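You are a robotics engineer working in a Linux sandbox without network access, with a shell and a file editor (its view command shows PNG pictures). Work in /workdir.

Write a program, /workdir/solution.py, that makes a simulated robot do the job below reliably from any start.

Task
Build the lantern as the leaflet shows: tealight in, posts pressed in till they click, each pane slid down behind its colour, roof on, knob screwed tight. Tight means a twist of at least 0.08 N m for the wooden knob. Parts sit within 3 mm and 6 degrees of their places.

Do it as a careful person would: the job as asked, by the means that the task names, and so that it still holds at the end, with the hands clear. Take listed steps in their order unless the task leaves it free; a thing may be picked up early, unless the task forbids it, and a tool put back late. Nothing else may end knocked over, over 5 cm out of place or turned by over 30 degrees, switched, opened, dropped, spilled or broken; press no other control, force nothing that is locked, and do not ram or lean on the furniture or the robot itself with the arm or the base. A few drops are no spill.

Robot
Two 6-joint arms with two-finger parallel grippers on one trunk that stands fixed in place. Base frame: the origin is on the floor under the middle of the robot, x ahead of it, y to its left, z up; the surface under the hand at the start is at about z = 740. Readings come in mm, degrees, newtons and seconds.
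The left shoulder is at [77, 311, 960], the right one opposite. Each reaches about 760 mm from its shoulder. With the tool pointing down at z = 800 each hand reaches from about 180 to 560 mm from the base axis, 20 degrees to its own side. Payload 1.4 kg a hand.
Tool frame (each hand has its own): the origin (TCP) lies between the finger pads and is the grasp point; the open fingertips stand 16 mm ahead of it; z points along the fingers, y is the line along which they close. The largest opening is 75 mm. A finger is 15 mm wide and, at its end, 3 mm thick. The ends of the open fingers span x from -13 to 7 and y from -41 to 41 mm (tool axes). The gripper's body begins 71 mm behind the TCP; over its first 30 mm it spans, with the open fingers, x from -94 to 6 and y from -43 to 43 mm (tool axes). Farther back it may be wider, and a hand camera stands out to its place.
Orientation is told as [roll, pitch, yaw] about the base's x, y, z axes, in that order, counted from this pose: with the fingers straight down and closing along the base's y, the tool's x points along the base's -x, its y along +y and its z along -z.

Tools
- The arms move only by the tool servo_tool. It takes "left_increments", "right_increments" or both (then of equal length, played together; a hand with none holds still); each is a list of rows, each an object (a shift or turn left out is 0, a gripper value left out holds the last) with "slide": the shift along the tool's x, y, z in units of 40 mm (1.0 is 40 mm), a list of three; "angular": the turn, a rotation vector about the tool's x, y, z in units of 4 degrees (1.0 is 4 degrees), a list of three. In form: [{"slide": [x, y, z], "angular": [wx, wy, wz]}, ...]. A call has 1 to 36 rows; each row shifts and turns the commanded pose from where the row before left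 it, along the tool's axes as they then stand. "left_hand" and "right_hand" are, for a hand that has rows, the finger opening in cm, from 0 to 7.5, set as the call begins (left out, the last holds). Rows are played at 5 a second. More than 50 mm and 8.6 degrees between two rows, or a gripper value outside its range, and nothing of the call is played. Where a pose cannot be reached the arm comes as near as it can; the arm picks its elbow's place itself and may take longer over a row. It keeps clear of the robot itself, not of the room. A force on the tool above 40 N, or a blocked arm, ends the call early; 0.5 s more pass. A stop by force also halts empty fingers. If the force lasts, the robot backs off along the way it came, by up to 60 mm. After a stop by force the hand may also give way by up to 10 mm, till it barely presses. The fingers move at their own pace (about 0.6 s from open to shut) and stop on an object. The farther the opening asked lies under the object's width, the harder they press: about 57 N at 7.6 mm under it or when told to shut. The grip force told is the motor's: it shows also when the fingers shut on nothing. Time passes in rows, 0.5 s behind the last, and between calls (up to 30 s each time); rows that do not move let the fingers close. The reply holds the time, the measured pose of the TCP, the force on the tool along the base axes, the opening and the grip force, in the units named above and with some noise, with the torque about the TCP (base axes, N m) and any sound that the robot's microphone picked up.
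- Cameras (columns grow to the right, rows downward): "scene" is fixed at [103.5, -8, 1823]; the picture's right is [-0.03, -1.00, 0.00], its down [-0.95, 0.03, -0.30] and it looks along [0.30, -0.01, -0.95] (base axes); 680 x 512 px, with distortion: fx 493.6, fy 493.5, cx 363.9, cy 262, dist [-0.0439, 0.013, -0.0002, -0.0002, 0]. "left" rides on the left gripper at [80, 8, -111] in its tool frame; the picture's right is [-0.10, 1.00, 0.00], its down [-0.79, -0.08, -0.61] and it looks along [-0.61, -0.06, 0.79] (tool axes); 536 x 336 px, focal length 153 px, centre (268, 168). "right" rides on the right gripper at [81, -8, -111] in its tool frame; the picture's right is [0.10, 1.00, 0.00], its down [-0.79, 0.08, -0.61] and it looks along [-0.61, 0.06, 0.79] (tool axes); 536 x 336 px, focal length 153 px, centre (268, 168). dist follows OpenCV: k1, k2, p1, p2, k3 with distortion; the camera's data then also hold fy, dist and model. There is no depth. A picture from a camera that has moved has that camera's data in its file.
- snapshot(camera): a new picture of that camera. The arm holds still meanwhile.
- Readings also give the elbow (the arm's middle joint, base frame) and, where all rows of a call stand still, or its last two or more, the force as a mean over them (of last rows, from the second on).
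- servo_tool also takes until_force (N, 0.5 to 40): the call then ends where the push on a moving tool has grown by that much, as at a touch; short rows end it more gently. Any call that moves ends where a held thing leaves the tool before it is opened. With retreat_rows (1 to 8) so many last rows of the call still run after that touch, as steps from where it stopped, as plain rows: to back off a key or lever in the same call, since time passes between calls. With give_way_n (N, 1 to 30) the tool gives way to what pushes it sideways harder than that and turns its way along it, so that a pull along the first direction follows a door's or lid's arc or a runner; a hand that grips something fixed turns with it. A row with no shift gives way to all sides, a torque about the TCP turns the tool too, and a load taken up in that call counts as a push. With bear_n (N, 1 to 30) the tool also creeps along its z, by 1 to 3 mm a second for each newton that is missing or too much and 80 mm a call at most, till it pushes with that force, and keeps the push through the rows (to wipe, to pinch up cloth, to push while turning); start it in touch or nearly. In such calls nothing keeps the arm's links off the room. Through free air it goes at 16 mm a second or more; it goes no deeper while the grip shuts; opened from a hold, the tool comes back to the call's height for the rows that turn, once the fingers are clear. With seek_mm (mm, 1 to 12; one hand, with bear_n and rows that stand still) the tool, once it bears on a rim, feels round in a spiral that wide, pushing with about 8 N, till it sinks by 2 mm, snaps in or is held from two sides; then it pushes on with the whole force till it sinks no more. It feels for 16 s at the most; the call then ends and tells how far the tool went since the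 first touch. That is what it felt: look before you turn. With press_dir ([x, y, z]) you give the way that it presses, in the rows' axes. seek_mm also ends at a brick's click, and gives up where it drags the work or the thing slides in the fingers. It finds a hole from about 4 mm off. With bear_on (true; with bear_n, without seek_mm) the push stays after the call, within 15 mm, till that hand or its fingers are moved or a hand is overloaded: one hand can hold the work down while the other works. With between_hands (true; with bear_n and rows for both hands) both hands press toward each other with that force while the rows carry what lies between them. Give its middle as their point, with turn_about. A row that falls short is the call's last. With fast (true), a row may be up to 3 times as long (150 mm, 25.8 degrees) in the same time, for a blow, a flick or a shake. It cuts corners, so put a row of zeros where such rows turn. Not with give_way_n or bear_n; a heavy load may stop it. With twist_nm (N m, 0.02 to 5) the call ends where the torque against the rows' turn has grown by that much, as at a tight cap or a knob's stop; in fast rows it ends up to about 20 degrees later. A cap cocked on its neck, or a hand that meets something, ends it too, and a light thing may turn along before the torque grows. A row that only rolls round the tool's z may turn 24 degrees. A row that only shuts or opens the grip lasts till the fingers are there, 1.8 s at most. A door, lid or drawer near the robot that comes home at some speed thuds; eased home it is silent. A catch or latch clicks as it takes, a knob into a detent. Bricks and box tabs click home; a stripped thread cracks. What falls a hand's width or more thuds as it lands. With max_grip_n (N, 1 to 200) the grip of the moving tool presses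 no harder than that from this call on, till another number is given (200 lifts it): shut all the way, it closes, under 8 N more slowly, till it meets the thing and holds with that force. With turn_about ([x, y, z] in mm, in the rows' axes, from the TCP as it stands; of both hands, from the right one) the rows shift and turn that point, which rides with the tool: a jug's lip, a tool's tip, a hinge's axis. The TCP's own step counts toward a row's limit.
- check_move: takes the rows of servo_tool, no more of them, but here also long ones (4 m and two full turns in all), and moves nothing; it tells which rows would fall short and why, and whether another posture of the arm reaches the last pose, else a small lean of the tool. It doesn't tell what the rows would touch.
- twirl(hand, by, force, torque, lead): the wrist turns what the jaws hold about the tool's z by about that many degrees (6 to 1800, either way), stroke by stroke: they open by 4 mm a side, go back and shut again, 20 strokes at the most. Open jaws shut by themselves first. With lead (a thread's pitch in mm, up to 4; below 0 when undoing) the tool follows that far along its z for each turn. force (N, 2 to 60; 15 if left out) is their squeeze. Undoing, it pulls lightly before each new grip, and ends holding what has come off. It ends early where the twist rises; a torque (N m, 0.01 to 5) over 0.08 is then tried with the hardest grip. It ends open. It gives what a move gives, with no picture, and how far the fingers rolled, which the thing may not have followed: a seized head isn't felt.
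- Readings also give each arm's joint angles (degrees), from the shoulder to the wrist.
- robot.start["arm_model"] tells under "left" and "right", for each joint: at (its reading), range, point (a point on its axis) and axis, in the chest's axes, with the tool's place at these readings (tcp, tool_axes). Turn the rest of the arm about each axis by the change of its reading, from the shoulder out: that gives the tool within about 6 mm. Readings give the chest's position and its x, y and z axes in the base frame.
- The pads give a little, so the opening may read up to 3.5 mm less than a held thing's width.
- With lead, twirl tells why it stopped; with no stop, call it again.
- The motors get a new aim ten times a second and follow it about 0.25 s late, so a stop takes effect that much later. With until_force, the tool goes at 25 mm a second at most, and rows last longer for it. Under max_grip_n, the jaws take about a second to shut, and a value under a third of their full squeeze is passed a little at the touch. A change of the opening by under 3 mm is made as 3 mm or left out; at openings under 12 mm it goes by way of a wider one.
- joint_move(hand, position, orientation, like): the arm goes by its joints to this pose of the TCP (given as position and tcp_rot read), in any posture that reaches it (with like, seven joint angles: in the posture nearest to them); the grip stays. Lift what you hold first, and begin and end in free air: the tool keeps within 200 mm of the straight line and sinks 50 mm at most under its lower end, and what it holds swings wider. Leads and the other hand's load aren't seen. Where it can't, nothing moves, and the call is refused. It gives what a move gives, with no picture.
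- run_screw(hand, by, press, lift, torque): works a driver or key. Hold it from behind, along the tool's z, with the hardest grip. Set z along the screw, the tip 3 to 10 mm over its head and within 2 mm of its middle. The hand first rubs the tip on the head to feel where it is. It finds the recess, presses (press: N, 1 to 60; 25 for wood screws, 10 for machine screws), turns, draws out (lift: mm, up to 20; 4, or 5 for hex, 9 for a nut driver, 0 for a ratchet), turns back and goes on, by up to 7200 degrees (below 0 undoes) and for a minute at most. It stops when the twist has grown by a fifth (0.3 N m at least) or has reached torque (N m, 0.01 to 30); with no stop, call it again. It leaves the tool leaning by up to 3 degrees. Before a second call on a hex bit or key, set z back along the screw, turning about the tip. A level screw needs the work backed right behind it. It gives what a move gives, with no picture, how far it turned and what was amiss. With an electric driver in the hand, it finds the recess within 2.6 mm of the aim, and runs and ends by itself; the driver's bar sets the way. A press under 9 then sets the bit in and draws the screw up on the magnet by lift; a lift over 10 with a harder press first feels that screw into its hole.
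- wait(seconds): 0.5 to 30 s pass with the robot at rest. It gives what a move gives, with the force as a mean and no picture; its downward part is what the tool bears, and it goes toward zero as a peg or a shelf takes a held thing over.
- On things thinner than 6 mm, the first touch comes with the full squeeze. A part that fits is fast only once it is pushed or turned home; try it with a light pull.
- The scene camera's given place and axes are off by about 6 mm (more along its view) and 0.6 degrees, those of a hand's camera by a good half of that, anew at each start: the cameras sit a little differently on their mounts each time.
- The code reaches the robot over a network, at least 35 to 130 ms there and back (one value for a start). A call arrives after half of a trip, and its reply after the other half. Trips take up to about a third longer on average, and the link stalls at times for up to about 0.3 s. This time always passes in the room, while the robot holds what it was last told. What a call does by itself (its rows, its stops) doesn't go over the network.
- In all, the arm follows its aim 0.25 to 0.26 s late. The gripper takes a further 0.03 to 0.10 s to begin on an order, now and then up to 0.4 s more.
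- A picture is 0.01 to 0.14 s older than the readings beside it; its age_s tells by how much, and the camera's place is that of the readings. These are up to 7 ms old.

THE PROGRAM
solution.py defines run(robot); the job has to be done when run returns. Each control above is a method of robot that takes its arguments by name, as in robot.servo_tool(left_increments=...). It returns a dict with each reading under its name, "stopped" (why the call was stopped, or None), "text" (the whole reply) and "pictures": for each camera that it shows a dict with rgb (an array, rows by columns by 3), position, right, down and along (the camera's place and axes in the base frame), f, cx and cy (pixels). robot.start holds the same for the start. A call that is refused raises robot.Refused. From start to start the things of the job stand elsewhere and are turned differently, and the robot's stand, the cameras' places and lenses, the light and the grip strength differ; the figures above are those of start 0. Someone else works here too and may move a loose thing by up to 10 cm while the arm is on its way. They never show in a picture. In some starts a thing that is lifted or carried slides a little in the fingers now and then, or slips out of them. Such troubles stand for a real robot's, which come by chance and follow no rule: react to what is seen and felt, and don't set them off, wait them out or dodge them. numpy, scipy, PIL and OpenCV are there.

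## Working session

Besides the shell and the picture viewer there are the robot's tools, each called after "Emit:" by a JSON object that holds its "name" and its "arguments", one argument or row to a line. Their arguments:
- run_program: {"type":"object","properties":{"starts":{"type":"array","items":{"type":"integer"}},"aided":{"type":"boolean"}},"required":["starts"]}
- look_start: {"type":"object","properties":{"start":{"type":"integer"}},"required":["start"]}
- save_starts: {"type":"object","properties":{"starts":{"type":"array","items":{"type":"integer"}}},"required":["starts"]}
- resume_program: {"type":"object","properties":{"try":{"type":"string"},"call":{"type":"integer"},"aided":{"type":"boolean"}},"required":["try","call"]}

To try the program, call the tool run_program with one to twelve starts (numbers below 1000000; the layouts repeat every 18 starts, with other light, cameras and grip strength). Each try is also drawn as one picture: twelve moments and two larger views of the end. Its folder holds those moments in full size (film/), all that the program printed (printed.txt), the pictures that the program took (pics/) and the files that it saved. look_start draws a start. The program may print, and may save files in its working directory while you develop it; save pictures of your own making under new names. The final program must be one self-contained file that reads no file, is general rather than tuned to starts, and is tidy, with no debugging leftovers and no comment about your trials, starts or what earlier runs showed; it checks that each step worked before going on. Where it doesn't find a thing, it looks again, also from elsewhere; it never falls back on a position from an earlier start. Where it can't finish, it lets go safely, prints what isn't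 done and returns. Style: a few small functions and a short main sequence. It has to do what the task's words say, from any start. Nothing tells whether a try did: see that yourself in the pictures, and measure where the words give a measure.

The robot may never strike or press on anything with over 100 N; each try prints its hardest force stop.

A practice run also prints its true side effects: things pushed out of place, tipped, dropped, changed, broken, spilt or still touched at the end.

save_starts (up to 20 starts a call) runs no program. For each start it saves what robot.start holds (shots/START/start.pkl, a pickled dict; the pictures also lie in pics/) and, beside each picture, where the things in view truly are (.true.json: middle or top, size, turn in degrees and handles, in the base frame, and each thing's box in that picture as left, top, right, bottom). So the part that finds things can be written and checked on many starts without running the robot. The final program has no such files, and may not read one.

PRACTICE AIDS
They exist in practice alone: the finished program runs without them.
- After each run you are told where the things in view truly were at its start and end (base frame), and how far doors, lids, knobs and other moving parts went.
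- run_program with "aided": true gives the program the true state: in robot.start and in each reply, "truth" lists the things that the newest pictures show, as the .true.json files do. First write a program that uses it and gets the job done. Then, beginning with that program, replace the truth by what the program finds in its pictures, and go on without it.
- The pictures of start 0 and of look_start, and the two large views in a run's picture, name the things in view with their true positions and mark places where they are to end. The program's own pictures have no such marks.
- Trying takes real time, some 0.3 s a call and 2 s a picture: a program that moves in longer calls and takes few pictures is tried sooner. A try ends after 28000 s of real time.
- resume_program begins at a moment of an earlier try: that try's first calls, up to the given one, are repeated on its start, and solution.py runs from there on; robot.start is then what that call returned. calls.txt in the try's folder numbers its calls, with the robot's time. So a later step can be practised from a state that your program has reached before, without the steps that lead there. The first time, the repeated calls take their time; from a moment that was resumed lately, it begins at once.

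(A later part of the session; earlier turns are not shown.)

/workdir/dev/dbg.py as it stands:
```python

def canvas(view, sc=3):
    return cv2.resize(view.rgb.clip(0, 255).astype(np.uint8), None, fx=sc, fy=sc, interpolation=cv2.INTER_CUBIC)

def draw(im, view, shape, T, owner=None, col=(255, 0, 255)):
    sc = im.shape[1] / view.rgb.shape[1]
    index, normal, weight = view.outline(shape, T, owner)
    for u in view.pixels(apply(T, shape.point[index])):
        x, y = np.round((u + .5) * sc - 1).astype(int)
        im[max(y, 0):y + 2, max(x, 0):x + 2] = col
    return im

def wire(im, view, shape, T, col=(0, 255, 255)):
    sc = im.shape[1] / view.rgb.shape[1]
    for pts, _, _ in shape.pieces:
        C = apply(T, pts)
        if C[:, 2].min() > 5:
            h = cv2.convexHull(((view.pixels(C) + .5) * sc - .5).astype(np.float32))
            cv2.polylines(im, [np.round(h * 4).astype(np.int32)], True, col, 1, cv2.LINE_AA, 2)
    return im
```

```bash
cd /workdir/dev; ls -la; cat mk.sh; cat geo.py vis.py
```

```text
total 196
drwxr-xr-x 2 agent agent  4096 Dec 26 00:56 .
drwxr-xr-x 8 agent agent  4096 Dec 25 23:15 ..
-rw-r--r-- 1 agent agent 13162 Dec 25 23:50 arm.py
-rw-r--r-- 1 agent agent   852 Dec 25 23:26 dbg.py
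-rw-r--r-- 1 agent agent  2153 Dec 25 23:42 dev.py
-rw-r--r-- 1 agent agent  1120 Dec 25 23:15 e1.py
-rw-r--r-- 1 agent agent  1767 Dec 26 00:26 e10.py
-rw-r--r-- 1 agent agent  1225 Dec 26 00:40 e11.py
-rw-r--r-- 1 agent agent  1827 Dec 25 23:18 e2.py
-rw-r--r-- 1 agent agent  2568 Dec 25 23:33 e3.py
-rw-r--r-- 1 agent agent  1158 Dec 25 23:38 e4.py
-rw-r--r-- 1 agent agent  1430 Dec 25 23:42 e5.py
-rw-r--r-- 1 agent agent   651 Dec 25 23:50 e6.py
-rw-r--r-- 1 agent agent  1670 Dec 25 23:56 e7.py
-rw-r--r-- 1 agent agent   847 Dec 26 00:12 e8.py
-rw-r--r-- 1 agent agent  2339 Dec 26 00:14 e9.py
-rw-r--r-- 1 agent agent  2352 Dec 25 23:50 ecom.py
-rw-r--r-- 1 agent agent  1596 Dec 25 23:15 exp_common.py
-rw-r--r-- 1 agent agent  1751 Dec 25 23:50 geo.py
-rw-r--r-- 1 agent agent  2478 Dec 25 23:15 kin.py
-rw-r--r-- 1 agent agent   653 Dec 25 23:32 ld.py
-rw-r--r-- 1 agent agent   524 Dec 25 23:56 lv.py
-rw-r--r-- 1 agent agent  1693 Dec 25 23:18 m1.py
-rw-r--r-- 1 agent agent   882 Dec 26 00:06 m10.py
-rw-r--r-- 1 agent agent  1139 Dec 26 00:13 m11.py
-rw-r--r-- 1 agent agent  1018 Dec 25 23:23 m2.py
-rw-r--r-- 1 agent agent  1377 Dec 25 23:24 m3.py
-rw-r--r-- 1 agent agent   437 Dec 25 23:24 m4.py
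-rw-r--r-- 1 agent agent  3503 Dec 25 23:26 m5.py
-rw-r--r-- 1 agent agent  1835 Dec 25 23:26 m6.py
-rw-r--r-- 1 agent agent   648 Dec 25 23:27 m7.py
-rw-r--r-- 1 agent agent  4067 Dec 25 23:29 m8.py
-rw-r--r-- 1 agent agent  2551 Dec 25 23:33 m9.py
-rwxr-xr-x 1 agent agent   203 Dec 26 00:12 mk.sh
-rw-r--r-- 1 agent agent  3245 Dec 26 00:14 models.py
-rw-r--r-- 1 agent agent   794 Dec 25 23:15 reach.py
-rw-r--r-- 1 agent agent   784 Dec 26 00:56 reach2.py
-rw-r--r-- 1 agent agent   744 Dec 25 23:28 t1.py
-rw-r--r-- 1 agent agent   401 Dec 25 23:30 t2.py
-rw-r--r-- 1 agent agent    85 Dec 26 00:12 tail.py
-rw-r--r-- 1 agent agent  9526 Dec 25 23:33 vis.py
-rw-r--r-- 1 agent agent  5363 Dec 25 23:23 vis0.py
-rw-r--r-- 1 agent agent  3225 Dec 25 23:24 vis1.py
#!/bin/bash
cd /workdir/dev; cat geo.py vis.py models.py arm.py dbg.py dev.py "$@" tail.py > ../solution.py; python -c "import ast;ast.parse(open('/workdir/solution.py').read())" && wc -l ../solution.py
import cv2
import numpy as np
from scipy.linalg import block_diag
from scipy.spatial import ConvexHull
from scipy.spatial.transform import Rotation

# ------------------------------------------------------------------ geometry (mm, degrees)

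DOWN = np.diag([-1.0, 1.0, -1.0])


def rot(vector):
    return Rotation.from_rotvec(vector, degrees=True).as_matrix()


def rotvec(R):
    return Rotation.from_matrix(R[..., :3, :3]).as_rotvec(degrees=True)


def pose(R=np.eye(3), p=(0, 0, 0)):
    T = np.eye(4)
    T[:3, :3], T[:3, 3] = R, p
    return T


def shift(x=0, y=0, z=0):
    return pose(p=(x, y, z))


def spin(degrees):
    return pose(rot([0, 0, degrees]))


def planar(x, y, degrees):
    return pose(rot([0, 0, degrees]), (x, y, 0))


def nudge(x):
    return pose(rot(x[3:6]), x[:3])


def inv(T):
    return pose(T[:3, :3].T, -T[:3, :3].T @ T[:3, 3])


def gap(A, B):
    """Shift and turn from pose A to pose B, along A's axes."""
    D = inv(A) @ B
    return np.r_[D[:3, 3], rotvec(D)]


def apply(T, points):
    return np.asarray(points, float) @ T[:3, :3].T + T[:3, 3]


def norm(v):
    return np.linalg.norm(v, axis=-1)


def unit(v):
    return v / (norm(v)[..., None] + 1e-9)


def tool(yaw, lean, p=(0, 0, 0)):
    """Fingers down, leaned forward about the closing line, then turned about the vertical."""
    return pose(rot([0, 0, yaw]) @ rot([0, -lean, 0]) @ DOWN, p)


def box(centre, size):
    return np.array([[x, y, z] for x in (-.5, .5) for y in (-.5, .5) for z in (-.5, .5)]) * size + centre


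def lathe(*rings, n=24):
    """Points of a round body, given as (radius, height) pairs."""
    a = np.arange(n) * 2 * np.pi / n
    return np.vstack([np.c_[r * np.cos(a), r * np.sin(a), np.full(n, z)] for r, z in rings])


# ------------------------------------------------------------------ shapes and pictures

# Each material's red, green and blue, and how far its hue and its brightness may stray.
COLOURS = {name: np.array(values) for name, values in dict(
    red=(145, 35, 27, .15, .8), green=(43, 105, 52, .10, .8), blue=(38, 58, 125, .12, .8), yellow=(175, 137, 20, .09, .7),
    slate=(92, 92, 90, .05, .7), inlay=(205, 165, 100, .05, .5), wood=(150, 116, 75, .05, .6), walnut=(54, 39, 29, .08, .65),
    brass=(120, 85, 26, .075, .9), copper=(140, 90, 33, .065, .8), wax=(192, 159, 66, .05, .4),
    finger=(38, 36, 33, .07, .75)).items()}


class Shape:
    """Convex pieces (points, colour, kind) with samples along their edges.

    A "body" shows its outline and hides what is behind it; a "patch" is flat paint,
    a "line" a thin painted line, and a "block" only hides.
    """

    def __init__(self, *pieces, step=3.0):
        self.solids, self.pieces, rows = [], pieces, []
        for index, (points, colour, kind) in enumerate(pieces):
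            if kind in ("patch", "line"):
                flat = np.linalg.svd(points - points.mean(0))[2][2] * 0.005
                points = np.vstack([points + flat, points - flat])
            hull = ConvexHull(points)
            if kind in ("body", "block"):
                self.solids.append(np.unique(hull.equations.round(4), axis=0))
            for face, others in enumerate(hull.neighbors if kind != "block" else []):
                for corner, other in enumerate(others):
                    n1, n2 = hull.equations[[face, other], :3]
                    a, b = points[np.delete(hull.simplices[face], corner)]
                    length = norm(b - a)
                    if face < other and n1 @ n2 < 0.9999 and length > 0.2:
                        n = int(np.ceil(length / min(step * max(1, length / 150), length)))
                        rows += [np.r_[a + (b - a) * (k + .5) / n, (b - a) / n, n1, n2, points.mean(0),
                                       COLOURS[colour], kind == "line", index] for k in range(n)]
        rows = np.array(rows).reshape(-1, 22)
        self.point, self.along, self.n1, self.n2, self.middle = np.split(rows[:, :15], 5, axis=1)
        self.colour, self.line, self.piece = rows[:, 15:20], rows[:, 20] > 0, rows[:, 21].astype(int)

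    def hides(self, eye, points, slack=3.0):
        """Which points lie behind this shape, seen from the eye (all in the shape's frame)."""
        hidden = np.zeros(len(points), bool)
        end = 1 - slack / norm(points - eye)
        for planes in self.solids:
            height = planes[:, :3] @ eye + planes[:, 3] + 0.05
            rate = (points - eye) @ planes[:, :3].T + 1e-9
            t = -height / rate
            hidden |= np.where(rate < 0, t, 0).max(1).clip(0) < np.minimum(np.where(rate > 0, t, 1).min(1), end)
        return hidden


def likeness(rgb, colour):
    """1 where a pixel has this material's hue, in light or shade; towards 0 elsewhere."""
    total, wanted = rgb.sum(-1) + 15, colour[..., :3].sum(-1) + 15
    hue = norm((rgb + 5) / total[..., None] - (colour[..., :3] + 5) / wanted[..., None])
    return 1 / (1 + (hue / colour[..., 3]) ** 4 + (np.log(total / wanted) / colour[..., 4]) ** 4)


class View:
    """One picture of a hand's camera; T is the camera's pose in the kit's frame."""

    def __init__(self, picture):
        self.rgb = picture["rgb"].astype(np.float32)
        self.light = ((self.rgb / 255 + 0.055) / 1.055) ** 2.4
        self.f, self.centre = picture["f"], np.array([picture["cx"], picture["cy"]]) - 0.5
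        axes = np.array([picture["right"], picture["down"], picture["along"]]).T
        self.read = pose(Rotation.from_matrix(axes).as_matrix(), picture["position"])
        self.T, self.blockers = np.eye(4), []

    def pixels(self, points):
        return points[..., :2] / np.maximum(points[..., 2:], 1.0) * self.f + self.centre

    def sample(self, image, uv):
        flat = uv.reshape(-1, uv.shape[-2], 2).astype(np.float32)
        out = cv2.remap(image, flat[..., 0], flat[..., 1], cv2.INTER_LINEAR, borderMode=cv2.BORDER_REPLICATE)
        return out.reshape(uv.shape[:-1] + image.shape[2:])

    def shows(self, points, but=None):
        """Which points (camera frame) are in the picture and not behind a known thing."""
        uv = self.pixels(points)
        seen = (points[:, 2] > 20) & (uv > 3).all(1) & (uv < np.array(self.rgb.shape[1::-1]) - 4).all(1)
        for owner, shape, T in self.blockers:
            if owner is not but and seen.any():
                back = inv(T)
                seen[seen] = ~shape.hides(back[:3, 3], apply(back, points[seen]))
        return seen

    def outline(self, shape, T, owner=None):
        """The shape's visible outline samples at pose T (camera frame): index, inward normal, weight."""
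        eye = inv(T)[:3, 3]
        ray = shape.point - eye
        index = np.flatnonzero((ray * shape.n1).sum(1) * (ray * shape.n2).sum(1) < 0)
        index = index[self.shows(apply(T, shape.point[index]), owner) & ~shape.hides(eye, shape.point[index])]
        point, along = apply(T, shape.point[index]), shape.along[index] @ T[:3, :3].T
        step = self.pixels(point + along / 2) - self.pixels(point - along / 2)
        normal = unit(step[:, ::-1] * [1, -1])
        inward = self.pixels(point + unit(apply(T, shape.middle[index]) - point)) - self.pixels(point)
        return index, normal * np.sign((normal * inward).sum(1))[:, None], np.minimum(norm(step) / 3, 1)

    def edges(self, uv, normal, colour, line, reach):
        """How far along each normal the piece's edge lies, and how clearly it shows (0 to 1)."""
        s = np.arange(-reach - 2.5, reach + 2.51, 0.5)
        at = uv[:, None] + s[:, None] * normal[:, None]
        light, like = self.sample(self.light, at), likeness(self.sample(self.rgb, at), colour[:, None])
        level = light[:, 4:-4]
        step = norm(light[:, 6:-2] - light[:, 2:-6])
        ridge = (level - (light[:, 7:-1] + light[:, 1:-7]) / 2).sum(2)
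        size = np.where(line[:, None], ridge, step)
        fits = np.where(line[:, None], 1, like[:, 8:] * (1 - 0.8 * like[:, :-8]))
        score = (fits * np.clip(size / (norm(level) + 0.01), 0, 0.5) * np.exp(-.5 * (s[4:-4] / reach) ** 2))[:, 1:-1]
        score *= (size[:, 1:-1] >= size[:, :-2]) & (size[:, 1:-1] >= size[:, 2:])
        k, i = score.argmax(1) + 1, np.arange(len(uv))
        a, b, c = size[i, k - 1], size[i, k], size[i, k + 1]
        offset = s[k + 4] + 0.25 * np.clip((a - c) / np.minimum(a - 2 * b + c, -1e-9), -1, 1)
        return offset, np.clip((score.max(1) - 0.03) / 0.15, 0, 1)


def fit(terms, prior, reaches=(4, 3, 2, 1.5, 1.5), x=None):
    """Move parameters x until the outlines lie on the pictures' edges.

    terms(x) lists (view, shape, pose in the camera, owner); prior is the covariance of x.
    Returns x, its covariance and the share of the outline that was found.
    """
    known = np.linalg.inv(prior)
    x = np.zeros(len(prior)) if x is None else x
    for reach in reaches:
        moved = [terms(x + 0.01 * e) for e in np.eye(len(x))]
        rows = [np.zeros((0, len(x) + 3))]
        for n, (view, shape, T, owner) in enumerate(terms(x)):
            index, normal, weight = view.outline(shape, T, owner)
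            if len(index):
                point = shape.point[index]
                uv = view.pixels(apply(T, point))
                offset, clear = view.edges(uv, normal, shape.colour[index], shape.line[index], reach)
                slope = [((view.pixels(apply(m[n][2], point)) - uv) * normal).sum(1) / 0.01 for m in moved]
                rows.append(np.c_[offset, clear, weight, np.array(slope).T])
        rows = np.vstack(rows)
        (offset, clear, weight), J, dx = rows[:, :3].T, rows[:, 3:], np.zeros(len(x))
        for scale in (2, 1.5, 1, 1, 1, 1):
            w = clear * weight / (1 + ((offset - J @ dx) / (scale * reach / 4.5)) ** 2) / 0.5 ** 2
            information = J.T @ (J * w[:, None]) + known
            dx = np.linalg.solve(information, J.T @ (w * offset) - known @ x)
        x = x + dx
    found = weight * (clear > 0.25) * (np.abs(offset - J @ dx) < 0.8)
    return x, np.linalg.inv(information), found.sum() / (weight.sum() + 3)


def search(view, shape, T, candidates, owner=None, width=2.0):
    """How well each candidate pose (camera frame, turned much like T) has the shape's colours inside its outline."""
    index, normal, weight = view.outline(shape, T, owner)
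    keep = np.flatnonzero(~shape.line[index])
    keep = keep[::1 + len(keep) // 150]
    if not len(keep):
        return np.zeros(len(candidates))
    index, normal, weight = index[keep], normal[keep], weight[keep]
    uv = view.pixels(shape.point[index] @ candidates[:, :3, :3].transpose(0, 2, 1) + candidates[:, None, :3, 3])
    score = np.zeros(len(candidates))
    for colour in np.unique(shape.colour[index], axis=0):
        own = (shape.colour[index] == colour).all(1)
        like = cv2.GaussianBlur(likeness(view.rgb, colour).astype(np.float32), (0, 0), width / 2)
        inside, outside = (view.sample(like, uv[:, own] + side * width * normal[own]) for side in (1, -1))
        score += (inside - outside).clip(0) @ weight[own]
    return score / (weight.sum() + 3)


def grid(*axes):
    return np.stack(np.meshgrid(*axes, indexing="ij"), -1).reshape(-1, len(axes))


def poses(turns, shifts):
    T = np.tile(np.eye(4), (len(turns), 1, 1))
    T[:, :3, :3], T[:, :3, 3] = rot(turns), shifts
    return T
```

```bash
cd /workdir/dev; cat models.py arm.py
```

```text
# ------------------------------------------------------------------ the kit and the hand
# The kit's frame has its origin in the middle of the lantern base's top; z is up, x away from the robot.

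BOARD_TOP, TABLE_TOP = -20.0, -29.0
SOCKET = 44.15                      # the posts stand at +-SOCKET in x and y
BAR = 57.3                          # the middle of a colour bar
POST_RACK = [(68.0, 135.0 + 60 * k) for k in range(4)]
PANE_RACK = [(55.2, -160.0), (55.2, -270.0), (-45.0, -165.0), (-45.0, -275.0)]
PANE_COLOURS = ("red", "green", "blue", "yellow")


def base_shape(sides):
    """The slate base; sides names its colour bars counter-clockwise from +x."""
    pieces = [(box([0, 0, -10], [136, 136, 20]), "slate", "body"), (lathe((22.8, 0.2), n=48), "inlay", "line")]
    for k, colour in enumerate(sides):
        pieces += [(apply(spin(90 * k), box([BAR, 0, 0.2], [16, 60, 0])), colour, "patch"),
                   (apply(spin(90 * k), box([SOCKET, SOCKET, 0.2], [14, 14, 0])), "inlay", "line")]
    return Shape(*pieces)


BOARD = Shape((box([0, 0.5, -24.5], [209.7, 800, 9]), "wood", "body"),
              (box([68.2, 226, -13.9], [35.7, 221, 12.2]), "walnut", "body"),
              *[(box([x, y, -12.2], [19.6, 79.5, 15.6]), "walnut", "body") for x, y in PANE_RACK])
POST = Shape((box([0, 0, 50], [16, 16, 100]), "brass", "body"))
PANES = {colour: Shape((box([0, 0, 49], [3, 78, 98]), colour, "body")) for colour in PANE_COLOURS}
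ROOF = Shape((box([0, 0, 3.5], [114, 114, 7]), "copper", "body"),
             (np.vstack([box([0, 0, 7], [114, 114, 0]), box([0, 0, 29], [34, 34, 0])]), "copper", "body"),
             (lathe((14, 29), (14, 47)), "copper", "body"), (lathe((2.5, 47), (2.5, 57), n=8), "copper", "block"))
KNOB = Shape((lathe((13, 0), (13, 14)), "walnut", "body"),
             (lathe(*[(13 * np.cos(a), 21 + 13 * np.sin(a)) for a in np.radians(np.arange(-30, 90, 15))]), "walnut", "body"))
TEALIGHT = Shape((lathe((19.5, 0), (19.5, 14.9)), "wax", "block"), (lathe((18.6, 15), n=32), "wax", "patch"))
LEAFLET = Shape((np.array([[x, y, z] for y in (-170, 250) for x, z in ((130, -29), (330, -29), (330, 240))]), "wood", "block"))

# A finger's cross-sections: z, front x, back x, inner y and outer y (beyond half the opening).
FINGER = np.array([[15.5, 5.1, -5.3, 0.1, 3.1], [5, 5.5, -14.8, 0.1, 4.4], [-6, 5.9, -23.7, 0.3, 5.7],
                   [-23, 7.1, -38.1, 1.2, 10.2], [-40, 7, -52.1, 2, 17.9], [-60, 8, -72, 2.5, 24.5], [-71, 8, -92, 2.5, 25]])


def finger_pieces(opening, kind, grow=0.0, sections=FINGER):
    pieces = []
    for side in (1, -1):
        cuts = [[[x, side * (opening / 2 + y), z] for x, y in ((front + grow, inner - grow), (front + grow, outer + grow),
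                                                             (back - grow, inner - grow), (back - grow, inner + 0.5 + grow))]
                for z, front, back, inner, outer in sections + [grow, 0, 0, 0, 0]]
        pieces += [(np.array(a + b), "finger", kind) for a, b in zip(cuts, cuts[1:])]
    return pieces


def hand_shape(opening, grow=1.5):
    body = [box([-44, 0, -86], [104, 100, 42]), box([-45, 0, -180], [76, 76, 160])]
    return Shape(*finger_pieces(opening, "block", grow), *[(b, "finger", "block") for b in body])


# ------------------------------------------------------------------ the arms


class Trouble(Exception):
    """A step did not work out."""


class Kinematics:
    JOINTS = [0, 1, 3, 4, 5, 6]

    def __init__(self, start, side):
        model, chest = start["arm_model"][side], np.array(start["chest position"])
        self.at, self.range, self.point, self.axis = (np.array(model[k], float)[self.JOINTS]
                                                      for k in ("at", "range", "point", "axis"))
        self.point, self.axis = self.point + chest, unit(self.axis)
        self.range[2, 0] += 14      # keep the elbow bent
        self.home = pose(Rotation.from_matrix(np.array(model["tool_axes"]).T).as_matrix(), chest + model["tcp"])

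    def forward(self, q):
        """The tool's pose, and how it shifts and turns along its own axes for a degree of each joint."""
        T, points, axes = np.eye(4), [], []
        for point, axis, R in zip(self.point, self.axis, rot(self.axis * (q - self.at)[:, None])):
            points.append(apply(T, point))
            axes.append(T[:3, :3] @ axis)
            T = T @ pose(R, point - R @ point)
        T = T @ self.home
        shifts = np.radians(np.cross(axes, T[:3, 3] - np.array(points)))
        return T, np.hstack([shifts @ T[:3, :3], np.array(axes) @ T[:3, :3]]).T

    def solve(self, goal, q):
        """Joint angles for a pose and the degrees left to the nearest limit (below 0: out of reach)."""
        scale = np.array([1, 1, 1, 4, 4, 4.0])
        for _ in range(25):
            T, J = self.forward(q)
            error, J = gap(T, goal) * scale, J * scale[:, None]
            if norm(error) < 0.1:
                return q, min((q - self.range[:, 0]).min(), (self.range[:, 1] - q).min())
            step = np.linalg.solve(J.T @ J + 0.05 * np.eye(6), J.T @ error)
            q = np.clip(q + step * min(1, 30 / np.abs(step).max()), *self.range.T)
        return q, -norm(error)


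class Drift:
    """Learns how the true tool pose differs from its reading: joint offsets, a misplaced kit and a smooth rest."""

    def __init__(self):
        self.seen = []

    @staticmethod
    def causes(T, J):
        R, kit = T[:3, :3], np.zeros((6, 6))
        kit[:3, :3], kit[3:, 3:] = R.T, R.T
        kit[:3, 3:] = R.T @ np.radians(np.cross(np.eye(3), T[:3, 3])).T
        return np.hstack([J * [1, 1, 1.2, 2, 2, 3], kit * [12, 12, 5, 0.3, 0.3, 3], np.diag([1.5, 1.5, 1.5, 0.5, 0.5, 0.5])])

    @staticmethod
    def covariance(q1, causes1, q2, causes2):
        near = np.exp(-.5 * (norm(q1[:, None] - q2) / 30) ** 2)
        return causes1 @ causes2.T + np.kron(near, np.diag([1, 1, 1, 0.2, 0.2, 0.2]) ** 2)

    def add(self, q, causes, error, spread):
        self.seen = self.seen[:4] + self.seen[4:][-45:] + [(q, causes, error, spread)]
        q, causes, error, spread = zip(*self.seen)
        self.q, self.all_causes = np.array(q), np.vstack(causes)
        K = self.covariance(self.q, self.all_causes, self.q, self.all_causes)
        for k, S in enumerate(spread):
            play = 0.15 if k == len(q) - 1 else 0.4
            K[6 * k:6 * k + 6, 6 * k:6 * k + 6] += S + np.diag(play * np.array([1, 1, 1, .25, .25, .25])) ** 2
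        self.inverse = np.linalg.inv(K)
        self.weights = self.inverse @ np.concatenate(error)

    def predict(self, q, causes):
        own = self.covariance(q[None], causes, q[None], causes)
        if not self.seen:
            return np.zeros(6), own
        cross = self.covariance(q[None], causes, self.q, self.all_causes)
        return cross @ self.weights, own - cross @ self.inverse @ cross.T


class Arm:
    """One arm. Poses given to it are true poses in the kit's frame."""

    def __init__(self, robot, side, bench):
        self.robot, self.side, self.bench = robot, side, bench
        self.sign = 1 if side == "left" else -1
        self.kin, self.drift = Kinematics(robot.start, side), Drift()
        self.note(robot.start)
        self.command, self.opening = self.reading, self.width
        self.given_mount = inv(self.reading) @ View(robot.start["pictures"][side]).read
        self.mount = self.given_mount

    def note(self, reply):
        self.reply = reply
        turn = Rotation.from_euler("xyz", reply[self.side + "_tcp_rot"], degrees=True).as_matrix()
        self.reading = pose(turn @ DOWN, reply[self.side + "_position"])
        self.q = np.array(reply[self.side + "_joint angles"])[Kinematics.JOINTS]
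        self.width, self.force = reply[self.side + "_grip_width"], np.array(reply[self.side + "_wrist_force"])

    def estimate(self, reading, q):
        T = inv(self.bench.frame) @ reading
        causes = Drift.causes(T, self.kin.forward(q)[1])
        return (T, causes) + self.drift.predict(q, causes)

    @property
    def T(self):
        T, _, error, _ = self.estimate(self.reading, self.q)
        return T @ nudge(error)

    def aim(self, goal, q=None):
        """The reading at which the tool truly is at the goal, its joint angles and their margin."""
        reading, q = self.bench.frame @ goal, self.q if q is None else q
        for _ in range(3):
            q, margin = self.kin.solve(reading, q)
            reading = self.bench.frame @ goal @ inv(nudge(self.estimate(reading, q)[2]))
        return reading, q, margin

    def play(self, waypoints, step=30.0, turn=7.0, rest=0, **options):
        """Run the commanded pose through the waypoints (readings) in straight pieces."""
        path = [self.command]
        for goal in waypoints:
            start, d = path[-1], gap(path[-1], goal)
            n = int(np.ceil(max(norm(d[:3]) / step, norm(d[3:]) / turn, 1e-3)))
            path += [start @ nudge(d * (k + 1) / n) for k in range(n)]
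        path += [path[-1]] * rest
        options[self.side + "_hand"] = self.opening / 10
        for k in range(0, len(path) - 1, 36):
            part = path[k:k + 37]
            rows = [{"slide": (d[:3] / 40).tolist(), "angular": (d[3:] / 4).tolist()} for d in map(gap, part, part[1:])]
            reply = self.robot.servo_tool(**{self.side + "_increments": rows}, **options)
            for arm in (self.bench.left, self.bench.right):
                arm.note(reply)
            self.command = part[-1]
            if self.reply["stopped"]:
                self.command = self.reading
                return False
        return True

    def line(self, *goals, **options):
        return self.play([self.aim(goal)[0] for goal in goals], **options)

    def swing(self, goal):
        """Go by the joints, so that every pose on the way is within reach."""
        reading, q, margin = self.aim(goal)
        if margin < 0:
            raise Trouble(f"the {self.side} arm cannot reach its goal")
        steps = np.linspace(self.q, q, int(np.abs(q - self.q).max() / 6) + 2)[1:-1]
        return self.play([self.kin.forward(s)[0] for s in steps] + [reading], step=45, turn=8.4)

    def settle(self, goal, within=0.4, tries=6):
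        """Trim the command until friction no longer keeps the tool off the goal."""
        wanted = self.aim(goal)[0]
        for _ in range(tries):
            error = gap(self.reading, wanted)
            if norm(error[:3]) < within and norm(error[3:]) < within:
                break
            self.play([self.command @ nudge(0.7 * error)])

    def fingers(self, opening, **options):
        self.opening = opening
        self.play([], rest=4, **options)

    def snapshot(self):
        view = View(self.robot.snapshot(camera=self.side)["pictures"][self.side])
        self.reading = view.read @ inv(self.given_mount)
        return view

    def find_fingers(self, views):
        """The camera sits a little off its given place: measure by how much from the fingers' outline."""
        fingers = Shape(*finger_pieces(self.width, "body", sections=FINGER[:5]), step=2)
        given = inv(self.given_mount)
        offsets = grid(*[np.arange(-8, 8.1, 1.6)] * 2, np.arange(-18, 18.1, 3))
        candidates = poses(0 * offsets, offsets) @ given
        x = offsets[sum(search(view, fingers, given, candidates) for view in views).argmax()]
        x, _, found = fit(lambda x: [(view, fingers, shift(*x) @ given, None) for view in views], np.diag([9, 9, 36.0]), x=x)
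        self.mount = self.given_mount @ shift(*-x)
        return found > 0.25

    def locate(self, view):
        """Find where the camera and the lantern's base stand from the kit's edges, and learn from it."""
        T, causes, error, spread = self.estimate(self.reading, self.q)
        bench, x = self.bench, np.zeros(9)
        prior = block_diag(4 * spread + np.diag([1, 1, 1, .3, .3, .3]) ** 2, bench.base_spread)

        def camera(x):
            return T @ nudge(error + x[:6]) @ self.mount

        def terms(x):
            back = inv(camera(x))
            return [(view, BOARD, back, bench.board), (view, bench.base.shape, back @ bench.base.T @ planar(*x[6:]), bench.base)]

        bench.furnish(view, self, camera(x))
        if np.trace(spread[3:, 3:]) > 1:
            turns = poses(grid(*[np.arange(-7, 7.1, 1)] * 2, np.arange(-6, 6.1, 2)), 0)
            best = turns[sum(search(view, shape, P, turns @ P, owner) for _, shape, P, owner in terms(x)).argmax()]
            x[:6] = gap(T, camera(x) @ inv(best) @ inv(self.mount)) - error
            x = fit(terms, prior, (7, 6, 5, 4), x)[0]
            bench.furnish(view, self, camera(x))
        x, spread, view.found = fit(terms, prior, x=x)
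        if view.found > 0.35:
            self.drift.add(self.q, causes, error + x[:6], spread[:6, :6])
            bench.base.local = bench.base.T @ planar(*x[6:])
            bench.base_spread = spread[6:, 6:] + np.diag([0.3, 0.3, 0.2]) ** 2
        view.T = self.T @ self.mount
        bench.furnish(view, self, view.T)
        board = apply(inv(view.T), grid(np.arange(-90, 91, 15.0), np.arange(-390, 391, 15.0), [BOARD_TOP]))
        board = view.pixels(board[view.shows(board)])
        if len(board) > 30:     # the board's wood gives the white balance
            gain = COLOURS["wood"][:3] / np.median(view.sample(view.rgb, board), 0)
            view.rgb *= np.clip(gain / gain.mean(), 0.88, 1.12)
        return view

    def look(self):
        return self.locate(self.snapshot())


class Part:
    """A thing that rides with its carrier (the base or a hand), or stands by itself."""

    def __init__(self, name, shape, T):
        self.name, self.shape, self.carrier, self.local = name, shape, None, T

    @property
    def T(self):
        return self.carrier.T @ self.local if self.carrier else self.local

    def put(self, T, carrier=None):
        self.carrier, self.local = carrier, inv(carrier.T) @ T if carrier else T


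class Bench:
    """What is known of the kit: its frame, its parts, and the two arms."""

    def __init__(self, robot):
        self.frame, self.parts = np.eye(4), []
        self.board, self.base, self.base_spread = Part("board", BOARD, np.eye(4)), None, np.eye(3)
        self.left, self.right = Arm(robot, "left", self), Arm(robot, "right", self)

    def furnish(self, view, arm, camera):
        """Tell a picture what may hide things in it."""
        hands = {a: inv(a.mount) if a is arm else inv(camera) @ a.T for a in (self.left, self.right)}
        view.blockers = [(a, hand_shape(a.width), T) for a, T in hands.items()]
        for part in [self.board, self.base] + self.parts:
            view.blockers.append((part, part.shape, hands[part.carrier] @ part.local if part.carrier in hands else inv(camera) @ part.T))


def blobs(view, colour, least=8):
    """Middles and areas (pixels) of the picture's patches of this colour."""
    mask = likeness(cv2.GaussianBlur(view.rgb, (0, 0), 0.6), COLOURS[colour]) > 0.35
    _, _, stats, middles = cv2.connectedComponentsWithStats(mask.astype(np.uint8), connectivity=4)
    keep = stats[1:, cv2.CC_STAT_AREA] >= least
    return middles[1:][keep], stats[1:, cv2.CC_STAT_AREA][keep]


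def on_plane(view, camera, uv, z):
    """Where the rays through these pixels meet the level plane at height z."""
    rays = np.c_[(uv - view.centre) / view.f, np.ones(len(uv))] @ camera[:3, :3].T
    return camera[:3, 3] + rays * ((z - camera[2, 3]) / np.minimum(rays[:, 2], -1e-3))[:, None]


def base_in(view, height):
    """The base's frame and its bar colours, from four patches that lie round a square of the right size."""
    spots = [on_plane(view, view.read, blobs(view, colour)[0], height) for colour in PANE_COLOURS]
    if min(map(len, spots)) == 0:
        return None
    picks = grid(*[np.arange(len(s)) for s in spots])
    points = np.stack([s[picks[:, k]] for k, s in enumerate(spots)], 1)
    arms = (points - points.mean(1, keepdims=True)) @ [1, 1j, 0]
    yaw = np.angle((arms ** 4).sum(1)) / 4
    side = np.round((np.angle(arms) - yaw[:, None]) / (np.pi / 2)).astype(int) % 4
    error = np.abs(arms - BAR * np.exp(1j * (yaw[:, None] + side * np.pi / 2))).max(1)
    error[(np.sort(side) != np.arange(4)).any(1)] = np.inf
    k = error.argmin()
    if error[k] > 14:
        return None
    return shift(*points[k].mean(0)) @ spin(np.degrees(yaw[k])), [PANE_COLOURS[i] for i in np.argsort(side[k])]
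```

```bash
cd /workdir/dev; cat dev.py tail.py dbg.py ecom.py ld.py lv.py
```

```text
import pickle, time, io
np.set_printoptions(precision=1, suppress=True, linewidth=200)
LOG = []
def keep(name, view, **kw):
    LOG.append(dict(name=name, rgb=view.rgb.clip(0, 255).astype(np.uint8), T=view.T, read=view.read, **kw))
def dump():
    pickle.dump(LOG, open("log.pkl", "wb"))
def sounds(reply):
    return [l for l in reply["text"].split("\n") if not l.startswith(("left_", "right_", "chest", "t:", "left joints", "right joints"))]
def show(a, tag="", goal=None):
    T = a.T
    print(tag, a.side[0], "t %.1f" % a.reply["t"], "at", T[:3, 3], "" if goal is None else "off %s %s" % (T[:3, 3] - goal[:3, 3], rotvec(T @ inv(goal))),
          "lag", a.reading[:3, 3] - a.command[:3, 3], "F", a.force, "w", a.width, a.reply["stopped"] or "", sounds(a.reply) or "")
class Counted:
    def __init__(self, robot, n=0):
        self.robot, self.n, self.start, self.Refused = robot, n, robot.start, robot.Refused
    def __getattr__(self, name):
        f = getattr(self.robot, name)
        def call(**kw):
            self.n += 1
            return f(**kw)
        return call
def checkpoint(b, name):
    robot = b.left.robot
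    class P(pickle.Pickler):
        def persistent_id(self, o):
            if o is robot: return "robot"
            if isinstance(o, type) and globals().get(o.__name__) is o and o.__name__ not in ("Rotation", "ConvexHull"): return o.__name__
    P(open(f"cp_{name}.pkl", "wb")).dump((robot.n, b))
    print("CHECKPOINT", name, "call", robot.n)
def restore(robot, path):
    robot = Counted(robot)
    class U(pickle.Unpickler):
        def persistent_load(self, k): return robot if k == "robot" else globals()[k]
    robot.n, b = U(open(path, "rb")).load()
    return b
TRACE = []
_play = Arm.play
def _traced(self, *a, **k):
    ok = _play(self, *a, **k)
    r = self.reply
    TRACE.append(dict(side=self.side, command=self.command, reading=self.reading, q=self.q, ok=ok, t=r["t"], F=r[self.side + "_wrist_force"], M=r[self.side + "_wrist_torque"], J=self.kin.forward(self.q)[1]))
    return ok
Arm.play = _traced
def dump():
    pickle.dump(LOG, open("log.pkl", "wb")); pickle.dump(TRACE, open("trace.pkl", "wb"))

_run = run
def run(robot):
    try:
        _run(robot)
    finally:
        dump()

def canvas(view, sc=3):
    return cv2.resize(view.rgb.clip(0, 255).astype(np.uint8), None, fx=sc, fy=sc, interpolation=cv2.INTER_CUBIC)

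def draw(im, view, shape, T, owner=None, col=(255, 0, 255)):
    sc = im.shape[1] / view.rgb.shape[1]
    index, normal, weight = view.outline(shape, T, owner)
    for u in view.pixels(apply(T, shape.point[index])):
        x, y = np.round((u + .5) * sc - 1).astype(int)
        im[max(y, 0):y + 2, max(x, 0):x + 2] = col
    return im

def wire(im, view, shape, T, col=(0, 255, 255)):
    sc = im.shape[1] / view.rgb.shape[1]
    for pts, _, _ in shape.pieces:
        C = apply(T, pts)
        if C[:, 2].min() > 5:
            h = cv2.convexHull(((view.pixels(C) + .5) * sc - .5).astype(np.float32))
            cv2.polylines(im, [np.round(h * 4).astype(np.int32)], True, col, 1, cv2.LINE_AA, 2)
    return im

def begin(robot):
    robot = Counted(robot)
    b = Bench(robot); L, R = b.left, b.right
    for a in (L, R):
        a.swing(tool(-30 * a.sign, 25, (400, 70 if a is L else -200, 950)))
    for a in (R, L):
        v = a.snapshot(); print(a.find_fingers([v, View(robot.start['pictures'][a.side])]), gap(a.given_mount, a.mount))
    b.frame, sides = base_in(v, 769)
    b.base = Part("base", base_shape(sides), np.eye(4))
    b.parts = [Part("post", POST, shift(x, y, -8)) for x, y in POST_RACK] + [Part("pane", PANES[c], shift(x + 1.8, y, -20)) for c, (x, y) in zip(("blue", "green", "yellow", "red"), PANE_RACK)]
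    for a in (L, R):
        for y, l, p in ((-25, 10, (-100, 150, 220)), (-50, 35, (-40, 120, 170)), (-10, 35, (-60, 140, 170))):
            a.swing(tool(y * a.sign, l, np.multiply(p, [1, a.sign, 1])))
            v = a.look()
    R.swing(tool(30, 30, (-80, -230, 200)))
    return b

def pick_post(b, k, lean=50):
    L = b.left; part = b.parts[k]; x, y = POST_RACK[k]
    L.opening = 40
    g = tool(0, lean, (x - 2, y, 80))
    L.swing(shift(-30, 0, 60) @ g); L.line(g @ shift(z=-35)); L.look()
    L.line(g); L.settle(g, 0.8, 2); show(L, "at", g)
    L.fingers(0); show(L, "shut", g); L.look()
    part.put(part.T, L)
    L.line(shift(z=25) @ g, step=8); L.line(shift(-30, 0, 60) @ g)
    return part

def posts(b):
    L = b.left
    for k, (sx, sy) in enumerate(((1, -1), (1, 1), (-1, -1), (-1, 1))):
        part = pick_post(b, k)
        home = shift(sx * SOCKET, sy * SOCKET, -1)
        G = lambda z: shift(z=z) @ b.base.T @ home @ inv(part.local)
        L.line(G(40)) if sx > 0 else L.line(shift(-60, 0, 100) @ G(15), G(40))
        L.look(); L.line(G(15)); L.look(); L.settle(G(15), 0.7, 3); show(L, "over", G(15))
        g = G(0)
        L.line(g, step=3); show(L, "in", g)
        for i in range(8):
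            e = gap(L.T, g); d = L.T[:3, :3] @ e[:3]
            L.play([shift(0.7 * d[0], 0.7 * d[1], -2.5) @ L.command @ pose(rot(0.7 * e[3:]))], step=1.3); show(L, "down", g)
            if "snap" in L.reply["text"]: break
        L.line(g); L.fingers(36); L.line(g @ shift(z=-40)); part.put(b.base.T @ home, b.base)
        L.line(shift(z=30) @ g @ shift(z=-40))
        b.base_spread += np.eye(3)
        keep("free", L.look()); print("base", gap(np.eye(4), b.base.T))
    L.swing(tool(-20, 30, (-80, 200, 200)))
import pickle,sys,json,glob,os
for f in ('geo','vis','models','arm','dbg'): exec(open('/workdir/dev/'+f+'.py').read())
np.set_printoptions(precision=1,suppress=True,linewidth=200)
def load(png):
    p=json.load(open(png[:-3]+'json')); p['rgb']=cv2.imread(png)[...,::-1]; return View(p)
def save(ims,cols=1,name='a'):
    ims=list(ims)
    while len(ims)%cols: ims.append(ims[0]*0)
    cv2.imwrite(f'/workdir/tmp/{name}.png',np.vstack([np.hstack(ims[i:i+cols]) for i in range(0,len(ims),cols)])[...,::-1])
def logged(e):
    v=View(dict(rgb=e['rgb'],f=152.6,cx=268,cy=168,right=[1,0,0],down=[0,1,0],along=[0,0,1],position=[0,0,0])); v.T=e['T']; return v
import sys
exec(open('/workdir/dev/ld.py').read())
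log=pickle.load(open(glob.glob('/workdir/runs/%s*/log.pkl'%sys.argv[1])[0],'rb'))
idx=[int(i) for i in sys.argv[4:]] or range(len(log))
ims=[]
for i in idx:
    e=log[i]; v=logged(e); im=canvas(v,float(sys.argv[2]))
    if 'P' in e: wire(im,v,e.get('shape') and eval(e['shape']) or PANES['red'],inv(v.T)@e['P'])
    cv2.putText(im,'%d %s'%(i,e['name']),(5,20),0,.7,(255,255,0),2); ims.append(im)
save(ims,int(sys.argv[3])); print([(i,e['name']) for i,e in enumerate(log)])
```

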